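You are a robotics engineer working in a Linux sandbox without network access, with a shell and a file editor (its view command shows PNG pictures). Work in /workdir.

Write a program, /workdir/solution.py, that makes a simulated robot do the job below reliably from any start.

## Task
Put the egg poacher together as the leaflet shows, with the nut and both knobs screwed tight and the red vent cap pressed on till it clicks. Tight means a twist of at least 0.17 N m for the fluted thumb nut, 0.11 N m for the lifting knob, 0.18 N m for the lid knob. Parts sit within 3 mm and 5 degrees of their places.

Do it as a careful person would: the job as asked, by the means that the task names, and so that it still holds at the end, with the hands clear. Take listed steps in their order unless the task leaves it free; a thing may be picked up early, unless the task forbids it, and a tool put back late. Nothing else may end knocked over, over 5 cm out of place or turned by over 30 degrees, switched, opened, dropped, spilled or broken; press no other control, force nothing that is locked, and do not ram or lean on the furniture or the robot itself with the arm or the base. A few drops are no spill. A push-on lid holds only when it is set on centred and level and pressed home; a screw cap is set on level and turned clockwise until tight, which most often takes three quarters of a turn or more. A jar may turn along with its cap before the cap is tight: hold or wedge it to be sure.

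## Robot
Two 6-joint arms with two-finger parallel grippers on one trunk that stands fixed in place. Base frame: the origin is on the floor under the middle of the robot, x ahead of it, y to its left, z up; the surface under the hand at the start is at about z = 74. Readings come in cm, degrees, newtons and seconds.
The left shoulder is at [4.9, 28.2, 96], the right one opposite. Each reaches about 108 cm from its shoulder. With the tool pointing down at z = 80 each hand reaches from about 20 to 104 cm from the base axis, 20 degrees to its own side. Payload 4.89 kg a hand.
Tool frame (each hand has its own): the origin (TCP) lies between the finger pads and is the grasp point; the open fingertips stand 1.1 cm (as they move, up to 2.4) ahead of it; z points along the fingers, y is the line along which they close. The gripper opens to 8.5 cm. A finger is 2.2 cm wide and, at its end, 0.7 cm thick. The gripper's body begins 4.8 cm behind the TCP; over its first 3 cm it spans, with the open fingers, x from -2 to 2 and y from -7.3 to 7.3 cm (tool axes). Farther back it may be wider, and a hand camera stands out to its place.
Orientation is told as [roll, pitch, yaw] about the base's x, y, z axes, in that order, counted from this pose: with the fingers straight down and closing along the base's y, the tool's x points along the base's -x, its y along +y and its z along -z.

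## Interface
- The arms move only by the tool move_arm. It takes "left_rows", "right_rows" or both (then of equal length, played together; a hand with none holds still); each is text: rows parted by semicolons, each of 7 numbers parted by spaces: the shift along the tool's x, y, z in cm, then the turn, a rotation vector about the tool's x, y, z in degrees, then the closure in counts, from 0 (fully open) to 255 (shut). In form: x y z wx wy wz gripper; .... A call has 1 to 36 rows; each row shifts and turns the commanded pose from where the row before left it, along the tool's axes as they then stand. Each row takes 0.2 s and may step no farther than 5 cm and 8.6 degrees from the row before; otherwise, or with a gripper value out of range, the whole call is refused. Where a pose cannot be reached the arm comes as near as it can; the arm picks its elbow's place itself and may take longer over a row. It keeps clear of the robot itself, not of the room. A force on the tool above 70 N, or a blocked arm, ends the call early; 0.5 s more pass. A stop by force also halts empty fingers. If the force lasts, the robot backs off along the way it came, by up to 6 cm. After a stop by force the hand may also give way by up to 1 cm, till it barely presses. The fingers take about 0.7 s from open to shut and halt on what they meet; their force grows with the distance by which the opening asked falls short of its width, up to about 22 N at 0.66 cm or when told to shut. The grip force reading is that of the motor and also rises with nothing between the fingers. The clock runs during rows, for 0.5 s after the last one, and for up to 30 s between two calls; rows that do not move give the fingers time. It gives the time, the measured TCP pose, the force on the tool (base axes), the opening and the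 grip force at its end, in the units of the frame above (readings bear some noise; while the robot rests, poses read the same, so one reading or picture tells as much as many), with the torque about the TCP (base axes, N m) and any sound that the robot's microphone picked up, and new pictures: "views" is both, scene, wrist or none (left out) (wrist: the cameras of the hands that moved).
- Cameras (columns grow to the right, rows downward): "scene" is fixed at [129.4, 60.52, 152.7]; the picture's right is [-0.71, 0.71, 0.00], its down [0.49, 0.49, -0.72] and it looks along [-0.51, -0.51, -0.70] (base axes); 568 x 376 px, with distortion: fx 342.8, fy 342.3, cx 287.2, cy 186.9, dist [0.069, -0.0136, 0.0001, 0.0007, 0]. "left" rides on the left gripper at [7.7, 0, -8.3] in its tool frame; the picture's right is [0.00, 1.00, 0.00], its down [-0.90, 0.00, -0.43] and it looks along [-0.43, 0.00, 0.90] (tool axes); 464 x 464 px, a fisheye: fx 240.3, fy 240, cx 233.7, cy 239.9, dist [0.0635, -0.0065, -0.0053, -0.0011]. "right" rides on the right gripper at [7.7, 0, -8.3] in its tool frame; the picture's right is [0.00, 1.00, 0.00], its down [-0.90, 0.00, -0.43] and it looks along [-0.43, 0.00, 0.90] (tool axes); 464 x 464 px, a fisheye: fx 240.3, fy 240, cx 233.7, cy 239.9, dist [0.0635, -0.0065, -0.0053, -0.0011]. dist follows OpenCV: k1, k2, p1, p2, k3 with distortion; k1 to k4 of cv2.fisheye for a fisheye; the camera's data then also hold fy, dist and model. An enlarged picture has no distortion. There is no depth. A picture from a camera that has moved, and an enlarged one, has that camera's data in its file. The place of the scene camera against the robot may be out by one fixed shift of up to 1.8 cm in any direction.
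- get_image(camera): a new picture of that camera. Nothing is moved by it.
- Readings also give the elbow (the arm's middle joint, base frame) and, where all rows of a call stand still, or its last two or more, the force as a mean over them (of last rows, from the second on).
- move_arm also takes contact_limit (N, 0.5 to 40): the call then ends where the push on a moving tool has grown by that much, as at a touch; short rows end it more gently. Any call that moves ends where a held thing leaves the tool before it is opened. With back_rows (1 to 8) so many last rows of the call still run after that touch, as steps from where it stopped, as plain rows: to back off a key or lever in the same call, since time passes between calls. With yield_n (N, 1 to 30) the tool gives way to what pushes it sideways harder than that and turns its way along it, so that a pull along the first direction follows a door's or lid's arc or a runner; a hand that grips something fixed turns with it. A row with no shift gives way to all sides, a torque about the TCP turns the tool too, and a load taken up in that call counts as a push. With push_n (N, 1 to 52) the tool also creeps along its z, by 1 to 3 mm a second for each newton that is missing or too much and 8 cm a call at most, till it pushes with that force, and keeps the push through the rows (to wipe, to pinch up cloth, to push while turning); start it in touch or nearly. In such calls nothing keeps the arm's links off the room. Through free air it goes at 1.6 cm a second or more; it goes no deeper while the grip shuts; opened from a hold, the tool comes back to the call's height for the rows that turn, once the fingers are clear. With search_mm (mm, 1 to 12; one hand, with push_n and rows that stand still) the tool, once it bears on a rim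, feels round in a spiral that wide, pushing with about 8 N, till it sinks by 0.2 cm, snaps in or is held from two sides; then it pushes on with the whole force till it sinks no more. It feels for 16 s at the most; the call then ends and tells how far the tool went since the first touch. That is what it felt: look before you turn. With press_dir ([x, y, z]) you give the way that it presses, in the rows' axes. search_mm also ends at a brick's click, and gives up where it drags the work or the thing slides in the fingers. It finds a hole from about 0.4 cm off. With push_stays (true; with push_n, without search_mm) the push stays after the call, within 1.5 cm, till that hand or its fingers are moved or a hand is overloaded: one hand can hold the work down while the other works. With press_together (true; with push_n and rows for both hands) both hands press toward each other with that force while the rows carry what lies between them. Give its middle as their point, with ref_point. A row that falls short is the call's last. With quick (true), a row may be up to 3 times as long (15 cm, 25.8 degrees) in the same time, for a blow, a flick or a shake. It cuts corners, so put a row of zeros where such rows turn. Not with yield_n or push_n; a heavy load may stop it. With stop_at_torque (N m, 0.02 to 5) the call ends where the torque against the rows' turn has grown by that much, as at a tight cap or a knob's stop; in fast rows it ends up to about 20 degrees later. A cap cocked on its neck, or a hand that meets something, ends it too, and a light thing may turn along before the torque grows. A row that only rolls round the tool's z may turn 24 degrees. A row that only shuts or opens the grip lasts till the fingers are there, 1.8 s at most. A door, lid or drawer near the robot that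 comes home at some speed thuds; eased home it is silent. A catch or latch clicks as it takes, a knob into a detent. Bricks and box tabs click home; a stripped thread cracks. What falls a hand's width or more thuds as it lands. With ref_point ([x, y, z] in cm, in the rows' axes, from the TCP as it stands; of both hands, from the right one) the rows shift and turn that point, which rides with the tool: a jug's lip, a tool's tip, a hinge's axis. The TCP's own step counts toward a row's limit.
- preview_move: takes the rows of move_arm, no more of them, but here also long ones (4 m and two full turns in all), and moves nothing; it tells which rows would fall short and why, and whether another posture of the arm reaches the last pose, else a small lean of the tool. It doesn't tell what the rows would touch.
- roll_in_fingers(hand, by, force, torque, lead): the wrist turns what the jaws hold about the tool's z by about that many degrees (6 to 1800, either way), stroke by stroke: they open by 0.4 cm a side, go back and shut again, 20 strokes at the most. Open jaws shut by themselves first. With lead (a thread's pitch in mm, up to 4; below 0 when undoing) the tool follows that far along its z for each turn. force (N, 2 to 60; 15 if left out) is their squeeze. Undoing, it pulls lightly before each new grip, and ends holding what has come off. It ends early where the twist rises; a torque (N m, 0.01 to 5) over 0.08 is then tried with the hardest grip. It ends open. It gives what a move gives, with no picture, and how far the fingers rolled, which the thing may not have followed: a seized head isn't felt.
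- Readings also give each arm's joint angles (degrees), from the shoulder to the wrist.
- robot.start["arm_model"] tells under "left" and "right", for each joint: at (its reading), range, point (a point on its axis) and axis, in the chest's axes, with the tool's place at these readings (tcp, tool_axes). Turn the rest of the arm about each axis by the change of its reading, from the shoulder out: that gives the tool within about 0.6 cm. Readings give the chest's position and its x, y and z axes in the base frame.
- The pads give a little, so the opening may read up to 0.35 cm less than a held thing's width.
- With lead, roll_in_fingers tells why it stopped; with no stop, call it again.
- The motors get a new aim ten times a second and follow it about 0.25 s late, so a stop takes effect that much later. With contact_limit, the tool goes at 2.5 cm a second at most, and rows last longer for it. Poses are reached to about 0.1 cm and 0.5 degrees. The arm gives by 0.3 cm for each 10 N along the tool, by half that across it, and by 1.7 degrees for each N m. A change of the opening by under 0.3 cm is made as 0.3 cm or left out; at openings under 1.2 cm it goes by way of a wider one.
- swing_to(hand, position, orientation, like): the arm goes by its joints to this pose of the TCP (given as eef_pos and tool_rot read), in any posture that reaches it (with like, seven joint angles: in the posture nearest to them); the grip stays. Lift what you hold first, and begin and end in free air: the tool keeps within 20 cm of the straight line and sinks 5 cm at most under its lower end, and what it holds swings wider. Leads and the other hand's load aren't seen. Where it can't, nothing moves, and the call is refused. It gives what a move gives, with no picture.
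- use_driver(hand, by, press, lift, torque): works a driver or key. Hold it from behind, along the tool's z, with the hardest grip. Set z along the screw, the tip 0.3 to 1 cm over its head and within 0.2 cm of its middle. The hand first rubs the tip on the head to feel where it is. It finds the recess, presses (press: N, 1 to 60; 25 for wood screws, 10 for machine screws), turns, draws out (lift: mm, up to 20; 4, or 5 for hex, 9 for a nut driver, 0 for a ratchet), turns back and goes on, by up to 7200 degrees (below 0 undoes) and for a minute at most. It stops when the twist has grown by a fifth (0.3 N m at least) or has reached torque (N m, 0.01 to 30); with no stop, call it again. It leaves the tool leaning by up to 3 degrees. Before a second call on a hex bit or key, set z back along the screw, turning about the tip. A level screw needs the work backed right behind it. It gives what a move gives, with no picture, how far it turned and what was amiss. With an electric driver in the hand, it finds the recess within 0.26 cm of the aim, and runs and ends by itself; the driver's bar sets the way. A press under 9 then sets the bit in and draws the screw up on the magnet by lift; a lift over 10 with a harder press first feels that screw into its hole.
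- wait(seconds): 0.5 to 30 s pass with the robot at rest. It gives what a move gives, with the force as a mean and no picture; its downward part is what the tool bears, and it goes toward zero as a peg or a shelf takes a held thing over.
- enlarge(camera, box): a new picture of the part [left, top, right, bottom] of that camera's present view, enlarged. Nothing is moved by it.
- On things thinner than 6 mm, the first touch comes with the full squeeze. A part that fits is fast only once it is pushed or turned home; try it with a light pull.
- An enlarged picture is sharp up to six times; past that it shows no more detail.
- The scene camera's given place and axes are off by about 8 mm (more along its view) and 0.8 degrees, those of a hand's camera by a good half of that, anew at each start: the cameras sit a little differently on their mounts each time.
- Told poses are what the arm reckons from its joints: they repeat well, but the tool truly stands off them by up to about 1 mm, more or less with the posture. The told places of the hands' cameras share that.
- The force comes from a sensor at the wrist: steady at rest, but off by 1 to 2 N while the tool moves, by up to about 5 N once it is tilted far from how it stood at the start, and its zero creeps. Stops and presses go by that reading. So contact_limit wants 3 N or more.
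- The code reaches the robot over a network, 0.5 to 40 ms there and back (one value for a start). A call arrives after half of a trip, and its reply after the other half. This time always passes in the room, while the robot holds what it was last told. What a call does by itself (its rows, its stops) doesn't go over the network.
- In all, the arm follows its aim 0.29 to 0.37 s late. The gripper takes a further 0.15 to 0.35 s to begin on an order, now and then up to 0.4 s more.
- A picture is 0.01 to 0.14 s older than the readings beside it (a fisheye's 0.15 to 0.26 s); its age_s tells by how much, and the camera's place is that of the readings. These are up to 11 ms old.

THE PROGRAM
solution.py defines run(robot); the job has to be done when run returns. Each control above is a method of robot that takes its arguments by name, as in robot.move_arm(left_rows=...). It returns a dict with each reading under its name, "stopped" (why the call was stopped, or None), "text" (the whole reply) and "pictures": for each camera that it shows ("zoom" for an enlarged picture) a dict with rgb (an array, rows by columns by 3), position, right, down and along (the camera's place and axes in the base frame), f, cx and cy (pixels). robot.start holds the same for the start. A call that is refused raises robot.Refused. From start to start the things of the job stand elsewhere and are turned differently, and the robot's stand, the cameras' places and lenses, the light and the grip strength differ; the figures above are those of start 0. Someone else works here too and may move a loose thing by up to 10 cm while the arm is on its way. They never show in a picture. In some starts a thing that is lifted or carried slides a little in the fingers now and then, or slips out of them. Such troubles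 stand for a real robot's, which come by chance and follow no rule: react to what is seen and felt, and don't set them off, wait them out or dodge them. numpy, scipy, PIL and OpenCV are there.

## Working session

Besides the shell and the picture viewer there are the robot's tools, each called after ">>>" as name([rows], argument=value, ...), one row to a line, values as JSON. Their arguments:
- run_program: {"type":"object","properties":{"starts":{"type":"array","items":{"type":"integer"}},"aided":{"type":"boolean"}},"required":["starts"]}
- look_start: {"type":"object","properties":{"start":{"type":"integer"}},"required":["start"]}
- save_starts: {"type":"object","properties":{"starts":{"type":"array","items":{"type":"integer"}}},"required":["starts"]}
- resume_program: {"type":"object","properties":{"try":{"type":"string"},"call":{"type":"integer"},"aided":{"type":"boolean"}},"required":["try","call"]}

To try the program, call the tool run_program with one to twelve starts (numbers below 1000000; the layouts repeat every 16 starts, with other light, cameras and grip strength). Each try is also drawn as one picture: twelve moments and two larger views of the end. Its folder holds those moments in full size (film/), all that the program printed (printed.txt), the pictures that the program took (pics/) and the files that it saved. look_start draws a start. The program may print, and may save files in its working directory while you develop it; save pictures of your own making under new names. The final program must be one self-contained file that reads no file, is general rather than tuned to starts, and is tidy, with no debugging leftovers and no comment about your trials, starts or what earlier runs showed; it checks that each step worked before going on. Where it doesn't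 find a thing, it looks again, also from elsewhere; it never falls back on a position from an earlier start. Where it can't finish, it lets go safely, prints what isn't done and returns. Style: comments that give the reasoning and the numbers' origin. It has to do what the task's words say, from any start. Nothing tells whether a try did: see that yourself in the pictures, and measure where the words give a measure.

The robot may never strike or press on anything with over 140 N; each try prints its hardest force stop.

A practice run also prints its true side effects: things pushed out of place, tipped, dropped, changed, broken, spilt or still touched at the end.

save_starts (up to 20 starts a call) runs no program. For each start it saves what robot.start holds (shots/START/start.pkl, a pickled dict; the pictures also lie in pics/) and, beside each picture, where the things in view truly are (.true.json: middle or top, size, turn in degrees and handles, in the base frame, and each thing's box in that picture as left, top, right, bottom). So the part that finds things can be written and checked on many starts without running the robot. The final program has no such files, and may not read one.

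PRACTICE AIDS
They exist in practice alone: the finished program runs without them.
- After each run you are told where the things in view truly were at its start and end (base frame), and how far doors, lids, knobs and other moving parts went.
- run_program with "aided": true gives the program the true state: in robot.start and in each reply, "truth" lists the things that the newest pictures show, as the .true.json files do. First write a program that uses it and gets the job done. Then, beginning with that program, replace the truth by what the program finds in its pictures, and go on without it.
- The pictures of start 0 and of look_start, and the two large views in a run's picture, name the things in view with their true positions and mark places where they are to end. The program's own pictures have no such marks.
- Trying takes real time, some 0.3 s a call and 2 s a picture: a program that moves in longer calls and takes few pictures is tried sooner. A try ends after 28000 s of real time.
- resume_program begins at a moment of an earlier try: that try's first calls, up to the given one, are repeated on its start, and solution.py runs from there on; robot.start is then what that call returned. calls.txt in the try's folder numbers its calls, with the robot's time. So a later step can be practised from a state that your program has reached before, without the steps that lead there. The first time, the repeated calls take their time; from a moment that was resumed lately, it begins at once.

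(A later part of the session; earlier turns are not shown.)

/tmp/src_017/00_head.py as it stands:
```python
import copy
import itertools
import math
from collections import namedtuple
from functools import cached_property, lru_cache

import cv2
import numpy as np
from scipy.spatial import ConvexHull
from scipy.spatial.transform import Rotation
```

```bash
cd /workdir; cat src/60_work.py
```

```text
# ----------------------------------------------------------------------------
# Moving about, and finding out where things are
# ----------------------------------------------------------------------------

# TCP places (x, y to the hand's own side, height over the table) that together
# show all that the arms reach; the later ones are for a second look.
LOOKOUTS = [(60, 12, 36), (84, 12, 32), (84, 42, 32), (58, 45, 34)]
MORE_LOOKOUTS = [(45, 30, 38), (72, 28, 33), (72, 0, 34), (72, 58, 33), (90, 28, 31), (42, 55, 36)]
LEAST_SCORE = 0.55       # a part in plain view scores over 0.7 by its colours
LEAST_SHARE = 0.42       # and shows edges along over half its outline; a wrong one seldom 0.4
FAINT = 0.2              # the score of the faintest patch that is worth a look, and of a mere guess

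Finding = namedtuple("Finding", "merit part hand view")
Clue = namedtuple("Clue", "score middle span")
Hint = namedtuple("Hint", "merit pose view floor")


def shows(part, views, pose):
    """Whether the pictures show the part at this pose. A coloured one that
    stands free has edges all round, so more is asked of it."""
    least = 0.6 if part.kind in HUE_OF and not part.fallen else LEAST_SHARE
    return evidence(part.look.shape, views, pose)[1] > least


def all_round(kind, pose):
    """The corners of a pan whose bracket may lie anywhere around it."""
    return np.vstack([apply(pose @ turn(z=a), kind.shape.corners) for a in range(0, 360, 45)])


class Surveyor(Planner):
    def rest_pose(self, hand):
        """Out to its own side and high, where it hides nothing and leaves the other hand the table."""
        return tool_pose((48, math.copysign(58, hand.arm.shoulder[1]), self.table + 38), 0)

    def load_of(self, hand):
        if not hand.part:
            return None
        balls = hand.part.kind.balls.copy()
        balls[:, :3] = apply(inv(hand.hold), balls[:, :3])
        return balls

    def check_hold(self, hand):
        """The fingers shut further if the part has left them."""
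        part = hand.part
        if part and hand.opening < 0.6 * hand.grip.width:
            if part.base:
                part.part_from_base()
            part.pose = hand.held_pose
            part.pose = shift(*part.middle[:2], self.table) @ shift(*-part.kind.shape.middle[:2])
            part.lost, hand.part, hand.tare = True, None, None
            if flat_gap(part.pose, self.the(PAN).pose) < 20 and self.the(LID).loose:      # it may have struck the cups
                for other in self.parts:
                    other.checked &= other.kind is not CUP
            raise Trouble(f"the {part.kind.name} has slipped out of the fingers")

    def rest(self, hand):
        if gap(hand.pose, self.rest_pose(hand))[0] > 3:
            self.drive(hand, self.rest_pose(hand), hand.opening)

    def travel(self, hand, goal, opening=None):
        """Brings a hand to goal by a free way; the other one makes room first."""
        for other in self.hands:
            if other is not hand:
                self.rest(other)
        self.drive(hand, goal, hand.opening if opening is None else opening)

    def drive(self, hand, goal, opening):
        way = self.way(hand, hand.pose, goal, max(opening, hand.opening), [hand.part], self.load_of(hand))
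        if way is None:
            raise Trouble("there is no free way")
        if not hand.part:
            hand.set_closure(opening)
        hand.tare = None
        reply = hand.play(paced(way, 3.0 if hand.part else 4.0), still=2)
        self.check_hold(hand)
        if reply["stopped"]:
            raise Trouble(f"the {hand.name} arm was stopped: {reply['stopped']}")

    def viewpoint(self, hand, point, yaw, lean, distance):
        """The tool's pose that has point in the middle of the picture."""
        pose = tool_pose((0, 0, 0), yaw, lean)
        camera = pose @ hand.camera
        return shift(*(point - distance * camera[:3, 2] - camera[:3, 3])) @ pose

    def heading_to(self, hand, point):
        return math.degrees(math.atan2(*(point - hand.arm.shoulder)[1::-1]))

    def go_to_see(self, point, distance, heading=None, lean=0, part=None):
        """Brings a camera about that far from point, as nearly as it can with this heading
        (else its arm's) and lean, and so that nothing hides the part. Gives its hand."""
        options = []
        for hand in self.hands:
            first = self.heading_to(hand, point) if heading is None else heading
            angles = list(itertools.product(range(-150, 181, 30), (0, -12, 12, 24)))
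            poses = np.array([self.viewpoint(hand, point, first + a, b, distance) for a, b in angles])
            costs = self.pose_costs(hand, poses, FULL_OPENING, [part])
            costs += [abs(a) / 150 + abs(b - lean) / 30 for a, b in angles]
            if part:
                sights = point + np.linspace(0.1, 0.7, 30)[:, None] * ((poses @ hand.camera)[:, None, :3, 3] - point)
                costs += np.maximum(1 - self.room(sights, 0, [part]), 0)
            options += [(cost + flat_gap(hand.pose, pose) / 100, hand, pose)
                        for cost, pose in zip(costs, poses) if np.isfinite(cost)]
        if not options:
            raise Trouble("no camera can be brought there")
        _, hand, pose = min(options, key=lambda option: option[0])
        self.travel(hand, pose, FULL_OPENING)
        return hand

    def lookouts(self, places):
        """Visits these lookouts with each hand, as far as it can."""
        for hand in self.hands:
            for x, y, height in places:
                pose = tool_pose((x, math.copysign(y, hand.arm.shoulder[1]), self.table + height), 0)
                if np.isfinite(self.pose_costs(hand, pose[None], FULL_OPENING)[0]):
                    self.travel(hand, pose, FULL_OPENING)
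                    yield hand

    def on_table(self, view, pose):
        """The pose moved along the line of sight till it stands on the table."""
        way = pose[:3, 3] - view.pose[:3, 3]
        return level(*(pose[:3, 3] + way * (self.table - pose[2, 3]) / way[2]), yaw_of(pose))

    def scan(self, hand, view, kinds, known):
        """Takes a close look at whatever resembles one of kinds and is not a known part."""
        hues, findings = HueMap(view, self.table), []
        for kind in kinds:
            for score, _, pose in hues.sightings(kind, COUNTS[kind] + 1):
                part = Part(kind, pose)
                sure = known + [finding.part for finding in findings if finding.merit > 0.6]
                if score < LEAST_SCORE or any(other.covers(part.middle) for other in sure):
                    continue
                close = hand.close_up(all_round(kind, pose) if kind is PAN else apply(pose, kind.shape.corners), 1.5)
                pose, share = identify(kind, close, pose)
                if share > LEAST_SHARE:
                    findings.append(Finding(score * share, Part(kind, self.on_table(close, pose)), hand, close))
        return findings

    def survey(self):
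        """Finds every part and the leaflet, and calibrates both hand cameras."""
        self.parts = [Part(UNSEEN, shift(z=self.table))]
        views, findings, chosen = [], [], []
        for places in (LOOKOUTS, MORE_LOOKOUTS):
            for hand in self.lookouts(places):
                views.append(hand.picture())
                findings += self.scan(hand, views[-1], COUNTS, [f.part for f in findings if f.merit > 0.6])
            chosen = []
            for finding in sorted(findings, key=lambda f: -f.merit):
                part = finding.part
                if (sum(c.part.kind is part.kind for c in chosen) < COUNTS[part.kind]
                        and not any(c.part.covers(part.middle) or part.covers(c.part.middle) for c in chosen)):
                    chosen.append(finding)
            missing = [kind.name for kind, count in COUNTS.items() if sum(c.part.kind is kind for c in chosen) < count]
            if not missing:
                break
        else:
            raise Trouble(f"the {' and the '.join(missing)} could not be found")
        self.parts = [Part(LEAFLET, find_leaflet(views, self.table))] + [finding.part for finding in chosen]

        self.table = float(np.mean([self.calibrate(hand) for hand in self.hands[::-1]]))
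        for view in views:
            hand = min(self.hands, key=lambda h: np.linalg.norm(view.told[:3, 3] - h.arm.shoulder))
            view.pose = view.told @ hand.mount
        self.the(LEAFLET).pose = find_leaflet(views, self.table)
        for _, part, hand, view in chosen:
            view.pose = view.told @ hand.mount
            part.pose, _ = identify(part.kind, view, level(*part.pose[:2, 3], self.table, yaw_of(part.pose)))
            part.pose, _ = locate(part.kind, [view], self.on_table(view, part.pose), 0.5)
        corners = np.vstack([apply(part.pose, part.kind.shape.corners)[:, :2]
                             for part in self.parts if part.kind is not LEAFLET])
        self.bare = corners[ConvexHull(corners).vertices]

    def calibrate(self, hand):
        """Measures how the camera sits on its mount, by looking at one part
        from five sides. Gives the height of the part's foot: the table's."""
        orbit = [(-110, 0, 1.15), (-55, 20, 0.9), (0, -20, 1.1), (55, 15, 0.9), (110, 0, 1.15)]
        tours = []
        for part in self.parts:
            if part.kind in (PLATE, CUP, LID):
                heading, distance = self.heading_to(hand, part.middle), 20 + part.kind.shape.radius
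                poses = np.array([self.viewpoint(hand, part.middle, heading + a, lean, distance * k)
                                  for a, lean, k in orbit])
                costs = self.pose_costs(hand, poses, FULL_OPENING)
                tours.append((np.minimum(costs, 3).sum() + 2 * (part.kind is LID), part, poses[np.isfinite(costs)]))
        for _, part, poses in sorted(tours, key=lambda tour: tour[0]):
            views = []
            for pose in poses:
                self.travel(hand, pose, FULL_OPENING)
                views.append(hand.close_up(apply(part.pose, part.kind.shape.corners), 2.0))
            if len(views) >= 3:
                mount, pose, share = fit_mount(part.kind.shape, views, part.pose)
                if share > 0.7:
                    hand.mount = mount
                    return pose[2, 3]
        raise Trouble(f"the {hand.name} camera could not be calibrated")

    def screens(self, part, eye):
        """The solids of other parts that stand in front of this one, and the share of it that they leave in sight."""
        corners = apply(part.pose, part.look.shape.corners)
        probes, found = corners[::len(corners) // 150 + 1], []
        seen = np.ones(len(probes), bool)
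        for other in self.parts:
            if other is not part and not other.astray and other.kind is not part.look.includes:
                back = inv(other.pose)
                for solid in other.kind.shape.solids:
                    hidden = solid.hides(apply(back, probes), apply(back, eye), 0.3)
                    found += [(solid, other.pose)] * bool(hidden.any())
                    seen &= ~hidden
        return found, seen.mean()

    def views_of(self, hand, part, margin, focus=None):
        """Close-ups of a part and of a spot on it; the parts in front of it become blinds."""
        if hand.part:
            hand.part.pose = hand.held_pose
        views = [hand.close_up(apply(part.pose, patch), margin) for patch in part.look.patches]
        views += [] if focus is None else [hand.close_up(focus[None])]
        screens, _ = self.screens(part, views[0].pose[:3, 3])
        for view in views:
            view.blinds += screens
        return views

    def measure(self, hand, part, span=1.2, sweep=0.0, focus=None):
        """Corrects the pose of a part that stands where it was, or near by."""
        views = self.views_of(hand, part, span, focus)
        pose, _ = locate(part.look, views, part.pose, span, 0 if part.fallen else sweep, on_the_level(part.pose))
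        if not shows(part, views, pose):
            part.lost = True
            raise Trouble(f"the {part.kind.name} is not where it was")
        part.move(pose)

    def searching(self, point):
        """Brings a camera over point from several sides, then over the whole table."""
        for distance, heading in ((32, None), (38, 80), (38, -80)):
            with suppress(Trouble):
                yield self.go_to_see(point, distance, heading)
        yield from self.lookouts(LOOKOUTS + MORE_LOOKOUTS)

    def room_for(self, part, poses):
        """How far a lost part would be from the known ones; below 0 it would sink into them."""
        known = self.supposing([other for other in self.parts if not other.astray])
        return known.room(place_balls(poses, part.kind.balls), part.kind.balls[:, 3])

    def could_rest(self, part, pose):
        """Whether it would neither float nor sink. Bodies are told as solid, so a
        part in a hollow seems to sink by up to half its radius."""
        room, height = self.room_for(part, pose[None])[0], part.kind.shape.lowest(pose) - self.table
        stands = height < 0.8 and (part.kind.girth or abs(wrap(tilt_of(pose), 90)) < 8)      # else it must lean
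        return height > -0.5 and room > -0.5 * (1 + part.kind.shape.radius) and bool(stands or room < 0.8)

    def clues(self, view, part, last):
        """Where a lost part may lie: at patches of its hue that no other part explains, on the table or
        on what stands in front of it. A grey part makes no patch on others, so there it is guessed."""
        kind, pan, clues = part.kind, self.the(PAN), []
        known = [other for other in self.parts if not other.astray
                 and (kind not in HUE_OF or other.kind in (kind, LEAFLET))]
        for score, _, pose in HueMap(view, self.table, known).sightings(kind, 4, True):
            way = view.pose[:3, 3] - pose[:3, 3]
            poses = np.array([shift(*(way * height / way[2])) @ pose for height in np.arange(0, 15, 0.25)])
            free = self.room_for(part, poses) > -0.4
            landings = [poses[0], *poses[1:][free[1:] & ~free[:-1]]]
            clues += [Clue(min(score, 0.6), apply(landing, kind.shape.middle), 2.5)
                      for landing in landings if score > FAINT]
        if kind not in HUE_OF and flat_gap(last, pan.pose) < 30:
            heights = (0.45, 4.0, 7.0) if self.the(LID).loose else (8.5,)       # its floor, the plate, its rim; the lid
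            clues += [Clue(FAINT, pan.pose[:3, 3] + (z + kind.shape.middle[2]) * UP, 9.0) for z in heights]
        return clues + [Clue(FAINT, apply(last, kind.shape.middle), 8.0)] * (not kind.girth)

    def hint(self, hand, part, clue):
        """The pose near a clue that best matches one close-up."""
        kind = part.kind
        part.pose = shift(*clue.middle - kind.shape.middle)
        views = self.views_of(hand, part, clue.span + 2.5)
        floor = part.pose[2, 3] if part.pose[2, 3] < self.table + 1 else None
        start = guesses(kind, views, clue.middle, clue.span, floor)[0]
        pose, share = climb(kind, views, start, 2.0 * (floor is None))
        # A few edges fit anywhere, so a pose that is mostly hidden counts for less.
        in_view = views[0].unhidden(apply(pose, kind.shape.corners)).mean()
        return Hint(clue.score + share * min(1, 1.5 * in_view), pose, views[0], floor)

    def examine(self, part, hint):
        """Looks from three sides, slanting enough to show a bore, to tell how a
        part lies. Gives whether it is there."""
        kind, views, part.pose = part.kind, [hint.view], hint.pose
        first = math.degrees(math.atan2(*(part.middle - hint.view.pose[:3, 3])[1::-1]))
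        for heading in (first, first + 120, first - 120):
            hand = self.go_to_see(part.middle, 20 + kind.shape.radius, heading, 24 if kind.girth else 0, part)
            views += self.views_of(hand, part, 3.5)
        pose, _ = climb(kind, views, hint.pose, 3.0 * (hint.floor is None))
        views, middle = views[1:], apply(pose, kind.shape.middle)
        poses = [climb(kind, views, guess)[0] for guess in guesses(kind, views, middle, 2, hint.floor)]
        pose = max([pose] + poses, key=lambda pose: (self.could_rest(part, pose), evidence(kind.whole, views, pose)))
        part.fallen = tilt_of(pose) > 5 or pose[2, 3] > self.table + 0.4 or flat_gap(pose, self.the(PAN).pose) < 9
        if part.fallen:
            part.pose, _ = locate(kind, views, pose, 0.3, 180, ANY_POSE)
        else:
            part.pose, _ = locate(kind, views, level(*pose[:2, 3], self.table, yaw_of(pose)), 0.3, 180)
        return self.could_rest(part, part.pose) and shows(part, views, part.pose)

    def find_again(self, part):
        """Looks for a loose part that was moved or has fallen. No spot is tried more than twice."""
        last, tried = part.pose, []
        for hand in self.searching(part.middle):
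            view = hand.picture()
            clues = [clue for clue in self.clues(view, part, last) if view.inside(view.pixels(clue.middle), 40)
                     and sum(math.dist(clue.middle, other) < 2 for other in tried) < 2]
            tried += [clue.middle for clue in clues]
            for hint in sorted((self.hint(hand, part, clue) for clue in clues), key=lambda hint: -hint.merit)[:3]:
                with suppress(Trouble):      # a false hint may lie out of reach
                    if hint.merit > FAINT + LEAST_SHARE - 0.05 and self.examine(part, hint):
                        part.lost = False
                        return
            part.pose = last
        raise Trouble(f"the {part.kind.name} was not found again")

    def find_pan_again(self):
        """Looks for the pan by its edges, since what is in it changes its colours."""
        pan = self.the(PAN)
        last = pan.pose
        for hand in self.searching(pan.middle):
            pose = search(pan.look.shape, [hand.picture()], [last @ turn(z=a) for a in range(-90, 91, 4)], 12, 0.5, 80)
            pan.move(locate(pan.look, [hand.close_up(all_round(pan.look, pose), 1.5)], pose, 1.5, 180)[0])
            pose, share = locate(pan.look, self.views_of(hand, pan, 1.0), pan.pose, 1.0, 10)
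            if share > LEAST_SHARE + 0.1:
                pan.move(pose)
                for part in self.parts:
                    part.lost &= part.loose
                return
            pan.move(last)
        raise Trouble("the pan was not found again")

    def look_around(self, point):
        """Makes sure of the parts that may have been moved, by up to 10 cm, into the way of a hand at point."""
        for part in self.parts:
            if (part.loose or part.kind is PAN) and not part.lost and part.distance(point[None])[0] < 16:
                with suppress(Trouble):
                    self.measure(self.go_to_see(part.middle, 20 + part.kind.shape.radius, part=part), part, sweep=10)
```

```bash
cd /workdir; cat src/00_head.py src/10_geom.py src/20_shape.py src/25_parts.py
```

```text
"""Puts the egg poacher together in the leaflet's order.

The hand cameras first look over the table and are calibrated on one of the parts. Each
part is then found by fitting its shape to the edges in enlarged pictures: before it is
gripped, again in the fingers, and once more in its seat. It is lowered by touch, threads
are turned till the wrist feels the twist, and the cap is pressed till it is heard to snap.
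A part that was moved or has fallen is looked for, stood up and taken anew.
"""
import copy
import itertools
import math
from collections import namedtuple
from contextlib import suppress
from functools import cached_property, lru_cache

import cv2
import numpy as np
from scipy.spatial import ConvexHull
from scipy.spatial.transform import Rotation


# ----------------------------------------------------------------------------
# Poses: 4x4 matrices in the base frame; lengths in cm, angles in degrees
# ----------------------------------------------------------------------------

# The tool's axes at roll = pitch = yaw = 0, as the interface defines them.
TOOL_DOWN = np.diag([-1.0, 1.0, -1.0, 1.0])


def shift(x=0.0, y=0.0, z=0.0):
    T = np.eye(4)
    T[:3, 3] = x, y, z
    return T


def turn(x=0.0, y=0.0, z=0.0):
    """The pose that turns by this rotation vector."""
    T = np.eye(4)
    T[:3, :3] = cv2.Rodrigues(np.radians([x, y, z]))[0]
    return T


def level(x, y, z, yaw=0.0):
    """An upright pose."""
    c, s = math.cos(math.radians(yaw)), math.sin(math.radians(yaw))
    return np.array([[c, -s, 0, x], [s, c, 0, y], [0, 0, 1, z], [0, 0, 0, 1.0]])


def tool_pose(point, yaw, lean=0.0):
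    """Fingers down; with lean they point that far toward the heading yaw."""
    return level(*point, yaw) @ turn(y=-lean) @ TOOL_DOWN


def inv(T):
    out = np.eye(4)
    out[:3, :3] = T[:3, :3].T
    out[:3, 3] = -T[:3, :3].T @ T[:3, 3]
    return out


def raised(poses, height):
    return shift(z=height) @ poses


def apply(T, points):
    return np.asarray(points, float) @ T[:3, :3].T + T[:3, 3]


def nudge(six):
    """The pose of a small shift and rotation vector."""
    return shift(*six[:3]) @ turn(*six[3:])


def six_of(T):
    return np.r_[T[:3, 3], Rotation.from_matrix(T[:3, :3]).as_rotvec(degrees=True)]


def wrap(angle, period=360.0):
    return (angle + period / 2) % period - period / 2


def yaw_of(T):
    """The heading of a part or tool, from its y axis, which a lean leaves alone."""
    return math.degrees(math.atan2(-T[0, 1], T[1, 1]))


def tilt_of(T):
    return math.degrees(math.acos(np.clip(T[2, 2], -1, 1)))


def gap(A, B):
    """How far apart two poses are: (cm, degrees)."""
    d = six_of(inv(A) @ B)
    return np.linalg.norm(d[:3]), np.linalg.norm(d[3:])


def flat_gap(A, B):
    return math.hypot(A[0, 3] - B[0, 3], A[1, 3] - B[1, 3])


# ----------------------------------------------------------------------------
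# Shapes: unions of convex solids, plus crisp lines such as the rims of holes
# ----------------------------------------------------------------------------

def ring(radius, z, x=0.0, y=0.0, n=48):
    a = np.arange(n) * 2 * np.pi / n
    return np.c_[x + radius * np.cos(a), y + radius * np.sin(a), np.full(n, float(z))]


def lathe(profile, x=0.0, y=0.0, n=48):
    """The corners of a turned solid, from its (radius, height) pairs."""
    return np.vstack([ring(r, z, x, y, n) for r, z in profile])


def rod(radius, z0, z1, x=0.0, y=0.0, n=48):
    return lathe([(radius, z0), (radius, z1)], x, y, n)


def rounded(radius, z0, z1, fillet, below=0.0):
    """The profile of a rod whose upper and lower edges are rounded."""
    a = np.radians([0, 22.5, 45, 67.5, 90])
    top = zip(radius - fillet * (1 - np.cos(a)), z1 - fillet * (1 - np.sin(a)))
    foot = zip(radius - below * (1 - np.cos(a)), z0 + below * (1 - np.sin(a)))
    return [*(foot if below else [(radius, z0)]), *top]


def prism(outline, z0, z1):
    return np.array([(x, y, z) for z in (z0, z1) for x, y in outline], float)


def block(x0, x1, y0, y1, z0, z1):
    return prism([(x0, y0), (x1, y0), (x1, y1), (x0, y1)], z0, z1)


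def stud(radius, z0, z1, x=0.0):
    """A pin or a threaded stud, with its chamfer."""
    return lathe([(radius, z0), (radius, z1 - 0.12), (radius - 0.11, z1)], x, n=24)


def padded(points, profile):
    """A polygon with round corners: the profile turned about each of its points."""
    return np.vstack([lathe(profile, x, y, n=24) for x, y, *_ in points])


class Solid:
    """A convex solid: its faces' planes, and the two faces beside each edge.
    windows are upright holes (x, y, top, radius) through which one sees past it."""

    def __init__(self, corners, windows=()):
        self.corners, self.windows = corners, windows
        self.middle = corners.mean(0)
        self.radius = np.linalg.norm(corners - self.middle, axis=1).max()
        hull = ConvexHull(corners)
        faces, (a, k) = hull.equations, np.nonzero(hull.neighbors >= 0)
        b = hull.neighbors[a, k]
        bend = np.einsum("ij,ij->i", faces[a, :3], faces[b, :3])
        keep = (a < b) & (bend < 0.99999)
        a, b, k = a[keep], b[keep], k[keep]
        self.ends = np.c_[hull.simplices[a, (k + 1) % 3], hull.simplices[a, (k + 2) % 3]]
        self.sides = faces[a], faces[b]
        self.crisp = bend[keep] < 0.5          # bent by over 60 degrees
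        self.planes = np.unique(faces.round(5), axis=0)

    def edges(self, eye):
        """The outline as seen from eye, and the crisp edges that face it."""
        a, b = (side[:, :3] @ eye + side[:, 3] > 0 for side in self.sides)
        return self.ends[(a != b) | (self.crisp & a)]

    def hides(self, points, eye, swell=-0.02):
        """Which lines of sight pass through the solid, grown by swell."""
        rays = eye - points
        miss = np.linalg.norm(np.cross(rays, self.middle - points), axis=1) / np.linalg.norm(rays, axis=1)
        hidden = miss < self.radius + 0.3
        for x, y, top, radius in self.windows:
            heights = np.array([np.full(len(points), top), np.maximum(points[:, 2], self.corners[:, 2].min())])
            through = points + rays * ((heights - points[:, 2]) / rays[:, 2])[..., None]
            hidden &= np.hypot(through[..., 0] - x, through[..., 1] - y).max(0) > radius - swell
        at_point = points[hidden] @ self.planes[:, :3].T + self.planes[:, 3] - swell
        slope = rays[hidden] @ self.planes[:, :3].T
        cross = -at_point / np.where(abs(slope) < 1e-9, 1e-9, slope)
        enter = np.where(slope <= -1e-9, cross, 0).max(1)
        leave = np.where(slope > -1e-9, cross, 1).min(1)
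        hidden[hidden] = np.maximum(enter, 0) < np.minimum(leave, 1)
        return hidden


class Shape:
    """What a camera sees of a part. While it stands upright, edges below floor
    are left out, since shadows and the table's reflection blur them."""

    def __init__(self, solids, lines=(), floor=0.05):
        self.solids = [s if isinstance(s, Solid) else Solid(s) for s in solids]
        self.floor = floor
        pieces = [s.corners for s in self.solids] + list(lines)
        self.corners = np.vstack(pieces)
        self.first = np.cumsum([0] + [len(p) for p in pieces])
        loops = [np.arange(a, b) for a, b in zip(self.first[len(solids):], self.first[len(solids) + 1:])]
        self.lines = [np.c_[i, np.roll(i, -1)] for i in loops]
        low, high = self.corners.min(0), self.corners.max(0)
        self.middle, self.radius = (low + high) / 2, max(high - low) / 2

    def edge_points(self, eye, spacing):
        """Points on the edges that face eye, and the edges' directions."""
        ends = np.vstack([s.edges(eye) + i for s, i in zip(self.solids, self.first)] + self.lines)
        a, b = self.corners[ends[:, 0]], self.corners[ends[:, 1]]
        length = np.linalg.norm(b - a, axis=1)
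        total = np.cumsum(length)
        at = np.arange(spacing / 2, total[-1], spacing)
        k = np.searchsorted(total, at)
        along = (b - a)[k] / length[k, None]
        return b[k] - along * (total[k] - at)[:, None], along

    def lowest(self, pose):
        return min(apply(pose, self.corners)[:, 2].min(), pose[2, 3])

    def resting(self, pose, floor):
        """The pose raised or lowered till the shape touches this level."""
        return raised(pose, floor - self.lowest(pose))

    def about_middle(self, x=0.0, y=0.0, z=0.0):
        """The pose that turns the shape about its middle by this rotation vector."""
        return shift(*self.middle) @ turn(x, y, z) @ shift(*-self.middle)

    def unhidden(self, points, eye):
        seen = np.ones(len(points), bool)
        for solid in self.solids:
            seen[seen] = ~solid.hides(points[seen], eye)
        return seen


def tube(r0, r1, z0, z1, x=0.0):
    """A round obstacle: (is round, middle, middle radius, half sizes)."""
    radius, half_wall = ((r0 + r1) / 2, (r1 - r0) / 2) if r0 else (0, r1)
    return np.array([1, x, 0, (z0 + z1) / 2, radius, half_wall, 99, (z1 - z0) / 2]), 0


def box(x0, x1, half_width, z0, z1, yaw=0.0):
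    """A square obstacle, told like a round one; yaw turns it about the part's axis."""
    return np.array([0, (x0 + x1) / 2, 0, (z0 + z1) / 2, 0, (x1 - x0) / 2, half_width, (z1 - z0) / 2]), yaw


def distance_to(body, pose, points):
    """The signed distance of each point from the obstacles that make up a body."""
    best = np.inf
    for (is_round, x, y, z, radius, *half), yaw in body:
        p = apply(inv(pose @ level(0, 0, 0, yaw)), points) - (x, y, z)
        if is_round:
            p[..., 0] = np.hypot(p[..., 0], p[..., 1]) - radius
        out = abs(p) - half
        best = np.minimum(best, np.linalg.norm(np.maximum(out, 0), axis=-1) + np.minimum(out.max(-1), 0))
    return best


# ----------------------------------------------------------------------------
# The parts. Sizes are measured from enlarged pictures. Each part's origin lies
# on its axis at its foot; the handle's is the hole at its inner end.
# ----------------------------------------------------------------------------

FULL_OPENING = 8.52


def tip_ahead(opening):
    """How far the fingertips stand ahead of the TCP: they swing on a 5.75 cm
    link, from the stated 1.1 cm when open to 2.4 cm when shut."""
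    return math.sqrt(5.75 ** 2 - (opening / 2 - 0.56) ** 2) - 3.3


# hold is the tool's pose in the part's frame; fits says that the part can be
# put in its place with this grip, and not only be moved about the table.
Grip = namedtuple("Grip", "hold width opening cost fits")
LEANS = (0, 6, -6, 12, -12, 17, -17, 22, -22, 27, -27, 32, -32, 37, -37, 44, -44, 50)
ROLLS = (0, 8, -8, 15, -15)


def grip_at(tip, heading, lean, width, fits, play=1.6, roll=0.0, cost=0.0):
    """The grip whose fingertips' middle lies at tip. Upright fingers are liked best."""
    hold = level(*tip, heading) @ turn(y=-lean) @ turn(x=roll) @ TOOL_DOWN @ shift(z=-tip_ahead(width))
    return Grip(hold, width, min(width + play, FULL_OPENING), cost + abs(lean) / 25 + abs(roll) / 12, fits)


def pinch(floor, width, headings, fit_lean=-1, x=0.0, rolls=(0,), **more):
    """Grips on an upright piece at x, with the fingertips no lower than floor.
    Leaning fingers reach farther; their lowest corner then stays near the
    piece's axis, so that the pads still cover it."""
    grips = []
    for heading, lean, roll in itertools.product(headings, LEANS, rolls):
        a, way = math.radians(lean), math.radians(heading)
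        ahead = np.sign(lean) * (1.1 * math.cos(a) - 1.1 + 0.6 * min(1, abs(lean) / 25))
        rise = 1.1 * abs(math.sin(a)) + width / 2 * abs(math.sin(math.radians(roll)))
        tip = x + ahead * math.cos(way), ahead * math.sin(way), floor + rise
        grips.append(grip_at(tip, heading, lean, width, abs(lean) <= fit_lean and not roll, roll=roll, **more))
    return grips


def tab_grips():
    """A cup goes into the pan held by the two narrow edges of its tab: between
    tab and pan wall there is no room for a finger. The pads end 0.15 cm outside
    the tab, and can lean only away from the wall. With the camera on the outer
    side the fingers hide most of the cup."""
    grips = []
    for lean in (0, 12, 22):
        a = math.radians(lean)
        tip = 3.45 + 0.3 * math.tan(a) - 1.1 * math.cos(a), 0, 3.2 + 1.3 * math.tan(a) - 1.1 * math.sin(a)
        grips += [grip_at(tip, 0, lean, 1.8, True, 0.8), grip_at(tip, 180, -lean, 1.8, True, 0.8, cost=0.7)]
    return grips


def fallen_grips(kind, pose):
    """Grips on a small part in any attitude; the fingers close along the level. If that
    is across its axis, a turn about that line stands it up. The other grips, and those
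    with one side of the pads, are for a part that has rolled against something."""
    height, girth = kind.girth
    toward, grips = math.degrees(math.atan2(pose[1, 2], pose[0, 2])), []
    for heading in toward + np.arange(0, 360, 30):
        closing = level(0, 0, 0, heading)[:3, 1]
        if abs(closing @ pose[:3, 2]) < 0.15:
            point, width, leans, cost = apply(pose, (0, 0, height)), girth, range(-66, 67, 6), 0
        else:
            middle = apply(pose, kind.shape.middle)
            spread = (apply(pose, kind.shape.corners) - middle) @ closing
            point, width = middle + closing * (spread.max() + spread.min()) / 2, round(np.ptp(spread), 1)
            leans, cost = range(-48, 49, 12), width / kind.shape.radius
        for lean, depth, aside in itertools.product(leans, (1.0, 0.6, 0.3, 0.1), (0, 0.5, -0.5, 0.8, -0.8)):
            hold = inv(pose) @ tool_pose(point, heading, lean) @ shift(aside, 0, depth - tip_ahead(width))
            awkward = abs(lean) / 50 + 1 - depth + 2 * aside ** 2
            grips.append(Grip(hold, width, min(width + 1.6, FULL_OPENING), cost + awkward, False))
    return grips


class Kind:
    """shape is what a camera sees, body what the arms must keep clear of.
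    The part looks alike after a turn by period (0: after any turn). A part that
    can fall over has a girth: the height and width at which it is then gripped.
    includes names another kind that is drawn as a piece of this shape. patches
    are the pieces that each need a close-up, where one would show too little."""

    def __init__(self, name, shape, body, period, grips=(), girth=None, includes=None, patches=None):
        self.name, self.shape, self.body, self.period = name, shape, body, period
        self.grips, self.girth, self.includes = grips, girth, includes
        self.patches = patches or [shape.corners]

    @cached_property
    def marks(self):
        """What shows how the part is turned: the pieces off its axis, if it has any."""
        solids = [s for s in self.shape.solids if math.hypot(*s.middle[:2]) > 1]
        return Shape(solids, floor=self.shape.floor) if solids else self.shape

    @cached_property
    def whole(self):
        """The shape down to its foot, so that all attitudes are judged alike."""
        shape = copy.copy(self.shape)
        shape.floor = -1
        return shape

    @cached_property
    def balls(self):
        """Points that fill the part, each with its depth under the surface."""
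        step = max(0.7, self.shape.radius / 6)
        low, high = self.shape.corners.min(0), self.shape.corners.max(0)
        axes = [np.linspace(a, b, math.ceil((b - a) / step) + 1) for a, b in zip(low, high)]
        points = np.stack(np.meshgrid(*axes), -1).reshape(-1, 3)
        depth = -distance_to(self.body, np.eye(4), points)
        return np.c_[points, np.maximum(depth, 0)][depth > -0.4 * step]


ALL_ROUND = range(0, 360, 15)
FLATS = np.arange(22.5, 360, 45)        # a grip across an eight-sided piece turns it to these headings
ARMS = (90, 210, 330)                   # the trivet's arms, from the handle (leaflet, step 4)
HOLES = (45, 135, 225, 315)             # the plate's holes (steps 5 and 7)
VENT = -90                              # the lid's vent (the view from above)
HOLE_RING = 5.2
HOLE_DISCS = [(*level(0, 0, 0, a)[:2, 0] * HOLE_RING, 0.3, 3.05) for a in HOLES]
HANDLE_OUTLINE = [(-1.08, -1.1), (13, -1.39), (16.68, -0.97), (16.68, 0.97), (13, 1.39), (-1.08, 1.1)]

PAN = Kind(
    "pan",
    Shape([Solid(rod(9.4, 0, 7, n=96), [(0, 0, 7, 9.18)]), block(9.4, 15.2, -1.37, 1.37, 4.15, 4.6),
           stud(0.3, 4.6, 6.1, 11.1), stud(0.29, 4.6, 7.0, 13.6)], [ring(9.18, 7, n=96)], floor=4.2),
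    [tube(9.2, 9.6, 0, 7), tube(0, 9.4, 0, 0.4), box(9.4, 15.2, 1.4, 2, 4.6), tube(0, 0.3, 4, 6.1, 11.1),
     tube(0, 0.3, 4, 7, 13.6)], 360, patches=[ring(9.4, 7), block(9.4, 15.2, -1.4, 1.4, 4.6, 7)])
HANDLE = Kind(
    "handle",
    Shape([prism(HANDLE_OUTLINE, 0, 1.55)],
          [ring(r, z, x, n=24) for r, x in ((0.32, 0), (0.32, 2.5), (0.38, 15.15)) for z in (0, 1.55)]),
    [box(-1.1, 16.7, 1.4, 0, 1.6)], 360,
    # It is fitted with the camera toward its inner end, where it sees the holes and the pins.
    [grip for x, width in ((1.0, 2.25), (5.0, 2.45), (7.5, 2.55), (10.0, 2.65), (13.0, 2.75)) for heading in (0, 180)
     for grip in pinch(0.3, width, [heading], 27 if heading == 0 and 4 < x < 11 else -1, x, ROLLS,
                       cost=abs(x - 5) / 5)])
# Fallen on its narrow side, it is taken by the upper centimetre of its faces.
EDGEWISE_GRIPS = [grip._replace(hold=shift(z=1.55 / 2) @ turn(x=side) @ grip.hold)
                  for side in (90, -90) for x in (0.5, 3, 5.5, 8, 10.5, 13)
                  for grip in pinch(0.1, 1.55, (0, 180), x=x, rolls=ROLLS, play=1.2, cost=abs(x - 8) / 5)]
HANDLE_SEAT = shift(11.1, 0, 4.6)
# The handle hides the bracket that showed how the pan is turned, and takes its place.
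HANDLED_PAN = Kind(
    "pan",
    Shape([PAN.shape.solids[0], apply(HANDLE_SEAT, HANDLE.shape.corners[:12])], [ring(9.18, 7, n=96)], floor=4.7),
    PAN.body, 360, includes=HANDLE, patches=[ring(9.4, 7), apply(HANDLE_SEAT, HANDLE.shape.corners)])
NUT = Kind(
    "nut",
    Shape([np.vstack([padded(ring(0.85, 0, n=8), rounded(0.42, 1.35, 2.52, 0.2)), ring(0.8, 1.15)]), rod(0.8, 0, 1.15)],
          [ring(0.42, 0, n=24)]),
    [tube(0, 1.27, 0, 2.5)], 45, pinch(0.8, 2.45, FLATS, 0, rolls=ROLLS), (1.8, 2.45))
TRIVET = Kind(
    "trivet",
    Shape([apply(turn(z=a), block(0, 9, -0.56, 0.56, 0, 0.38)) for a in ARMS]
          + [lathe([(1.42, 0), (1.42, 0.45), (0.9, 0.72)]), rod(0.9, 0.72, 3.2), stud(0.395, 3.2, 5.8)]),
    [box(0, 9, 0.6, 0, 0.4, a) for a in ARMS] + [tube(0, 0.9, 0, 3.2), tube(0, 0.4, 0, 5.8)], 120,
    pinch(1.1, 1.8, ALL_ROUND, 22))
PLATE = Kind(
    "plate",
    Shape([Solid(rod(8.85, 0, 0.3, n=96), HOLE_DISCS), rod(1.1, 0.3, 1.82)],
          [ring(0.41, 1.82, n=24)] + [ring(r, z, x, y) for x, y, z, r in HOLE_DISCS]),
    [tube(0, 8.85, 0, 0.3), tube(0, 1.1, 0, 1.8)], 90, pinch(0.5, 2.05, FLATS, 22))
LIFTING_KNOB = Kind(
    "lifting knob",
    Shape([padded(ring(0.8, 0, n=6), rounded(0.545, 1.4, 2.52, 0.3)), rod(0.9, 0, 1.4)], [ring(0.52, 0, n=24)]),
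    [tube(0, 1.35, 0, 2.5)], 60, pinch(0.8, 2.5, range(0, 360, 60), 0, rolls=ROLLS), (1.85, 2.55))
CUP = Kind(
    "cup",
    Shape([rod(3.4, 2.6, 2.9), lathe([(1.9, 0), (2.9, 2.6)]),
           padded([(x, y) for x in (3.05, 3.15) for y in (-0.74, 0.74)], rounded(0.15, 2.9, 4.8, 0.14))],
          [ring(2.7, 2.9)]),
    [tube(0, 2.4, 0, 1.3), tube(0, 3.0, 1.3, 2.6), tube(0, 3.4, 2.6, 2.9), box(2.9, 3.3, 0.9, 2.9, 4.8)], 360,
    tab_grips() + pinch(1.5, 6.8, [a for a in ALL_ROUND if abs(wrap(a, 180)) <= 45])
    + pinch(3.2, 0.4, (90, 270), x=3.1, cost=0.5) + pinch(3.1, 1.8, (0, 180), x=3.1, rolls=ROLLS, cost=0.5),
    (2.75, 6.8))
# Likewise the four cups hide the plate's holes.
FILLED_PLATE = Kind(
    "plate",
    Shape(PLATE.shape.solids + [rod(3.4, 0.3, 0.6, x, y) for x, y, *_ in HOLE_DISCS],
          [ring(2.7, 0.6, x, y) for x, y, *_ in HOLE_DISCS]),
    PLATE.body, 90, includes=CUP)
LID = Kind(
    "lid",
    Shape([Solid(rod(9.8, 0.72, 1.06, n=96), [(0, 0, 1.06, 8.7)]), rod(1.29, 3.2, 4.82), stud(0.39, 4.82, 6.9),
           rod(0.9, 2.1, 3.02, 6.0), stud(0.4, 3.02, 4.1, 6.0)], [ring(8.7, 1.06, n=96)]),
    [tube(0, 9.8, 0, 1.1), tube(0, 7, 0, 2.3), tube(0, 4, 0, 3.1), tube(0, 1.3, 0, 4.8), tube(0, 0.4, 0, 6.9),
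     tube(0, 0.9, 0, 3, 6.0), tube(0, 0.4, 0, 4.1, 6.0)], 360, pinch(3.45, 2.6, ALL_ROUND, 30))
GUARD = Kind(
    "finger guard",
    Shape([rod(2.79, 0, 0.4), rod(1.1, 0.4, 1.2)], [ring(0.44, z, n=24) for z in (0, 1.2)]),
    [tube(0, 2.8, 0, 0.4), tube(0, 1.1, 0, 1.2)], 0, pinch(0.55, 2.2, ALL_ROUND, 22), (0.2, 5.6))
LID_KNOB = Kind(
    "lid knob",
    Shape([lathe(rounded(1.99, 1.55, 2.98, 0.33, 0.38)), rod(1.07, 0, 1.55)], [ring(0.52, 0, n=24)]),
    [tube(0, 2, 1.5, 3), tube(0, 1.05, 0, 1.5)], 0, pinch(1.0, 4.0, ALL_ROUND, 0), (2.27, 4.0))
CAP = Kind(
    "vent cap",
    Shape([lathe(rounded(0.895, 0, 1.68, 0.2))], [ring(0.5, 0, n=24)]),
    [tube(0, 0.9, 0, 1.7)], 0,
    pinch(0.4, 1.8, ALL_ROUND, 12) + pinch(0.75, 1.8, range(0, 360, 10), rolls=ROLLS, play=1.2, cost=0.5), (0.85, 1.8))
# The leaflet's origin is the middle of its lower edge; it faces along x and leans back by 30 degrees.
BOARD = shift(z=0.5) @ turn(y=-30)
LEAFLET = Kind(
    "leaflet",
    Shape([apply(BOARD, block(-0.1, 0, -21, 21, 0, 29.7))]),
    [box(-19.3, 0.2, 21, 0, 0.6)], 360)


class Part:
    def __init__(self, kind, pose):
        self.kind, self.pose = kind, pose
        self.base = None             # the part that it sits on, once it is in its place
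        self.seat = None             # and that place, in the frame of the base
        self.riders = []             # the parts that sit on it
        self.lost = False            # it has to be looked for
        self.fallen = False          # it lies tilted, or on something else than the table
        self.fast = False            # it is screwed tight or pressed home
        self.checked = False         # it has been seen to sit as it should
        self.swept = 0               # how often it has been swept nearer
        self.catches = 0             # how often it has caught on its way in
        self.allowance = np.zeros(2)     # and how far to the side it is therefore aimed
        self.misses = []             # the hands, and their poses, with which a grip on it failed

    @property
    def look(self):
        """What it is fitted with in pictures."""
        if any(rider.kind is NUT and rider.fast for rider in self.riders):
            return HANDLED_PAN
        return FILLED_PLATE if sum(rider.kind is CUP for rider in self.riders) == len(HOLES) else self.kind

    @property
    def loose(self):
        return self.base is None and self.kind not in (PAN, LEAFLET)

    @property
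    def astray(self):
        """Nothing is known of where it is."""
        return self.lost and self.loose

    def join(self, base, seat):
        self.base, self.seat = base, seat
        base.riders.append(self)

    def part_from_base(self):
        self.base.riders.remove(self)
        self.base, self.fast, self.checked = None, False, False

    def recount_turn(self, place):
        """Of the poses in which it looks alike, takes the one that is turned most like place."""
        angle = yaw_of(place) - yaw_of(self.pose)
        periods = turn(z=angle - wrap(angle, self.kind.period))
        self.pose = self.pose @ periods
        for rider in self.riders:
            rider.seat = inv(periods) @ rider.seat

    def move(self, pose):
        for rider in self.riders:
            rider.move(pose @ inv(self.pose) @ rider.pose)
        self.pose = pose

    def covers(self, point):
        """Whether the part stands on this spot of the table."""
        return self.distance(np.array([(*point[:2], self.pose[2, 3] + z) for z in (0.15, 1.0)])).min() < 0.3

    def distance(self, points):
        near = distance_to(self.kind.body, self.pose, points)
        if self.kind is LEAFLET:
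            near = np.minimum(near, distance_to([box(-0.6, 0.1, 21, 0, 30)], self.pose @ BOARD, points))
        return near

    @property
    def middle(self):
        return apply(self.pose, self.kind.shape.middle)


# The leaflet's list of parts, the largest first.
COUNTS = {PAN: 1, LID: 1, PLATE: 1, TRIVET: 1, HANDLE: 1, CUP: 4,
          GUARD: 1, LID_KNOB: 1, NUT: 1, LIFTING_KNOB: 1, CAP: 1}
# Until the table has been seen, the arms keep out of a block as high as the leaflet.
UNSEEN = Kind("unseen", Shape([block(22, 130, -90, 90, 0, 27)]), [box(22, 130, 90, 0, 27)], 0)
```

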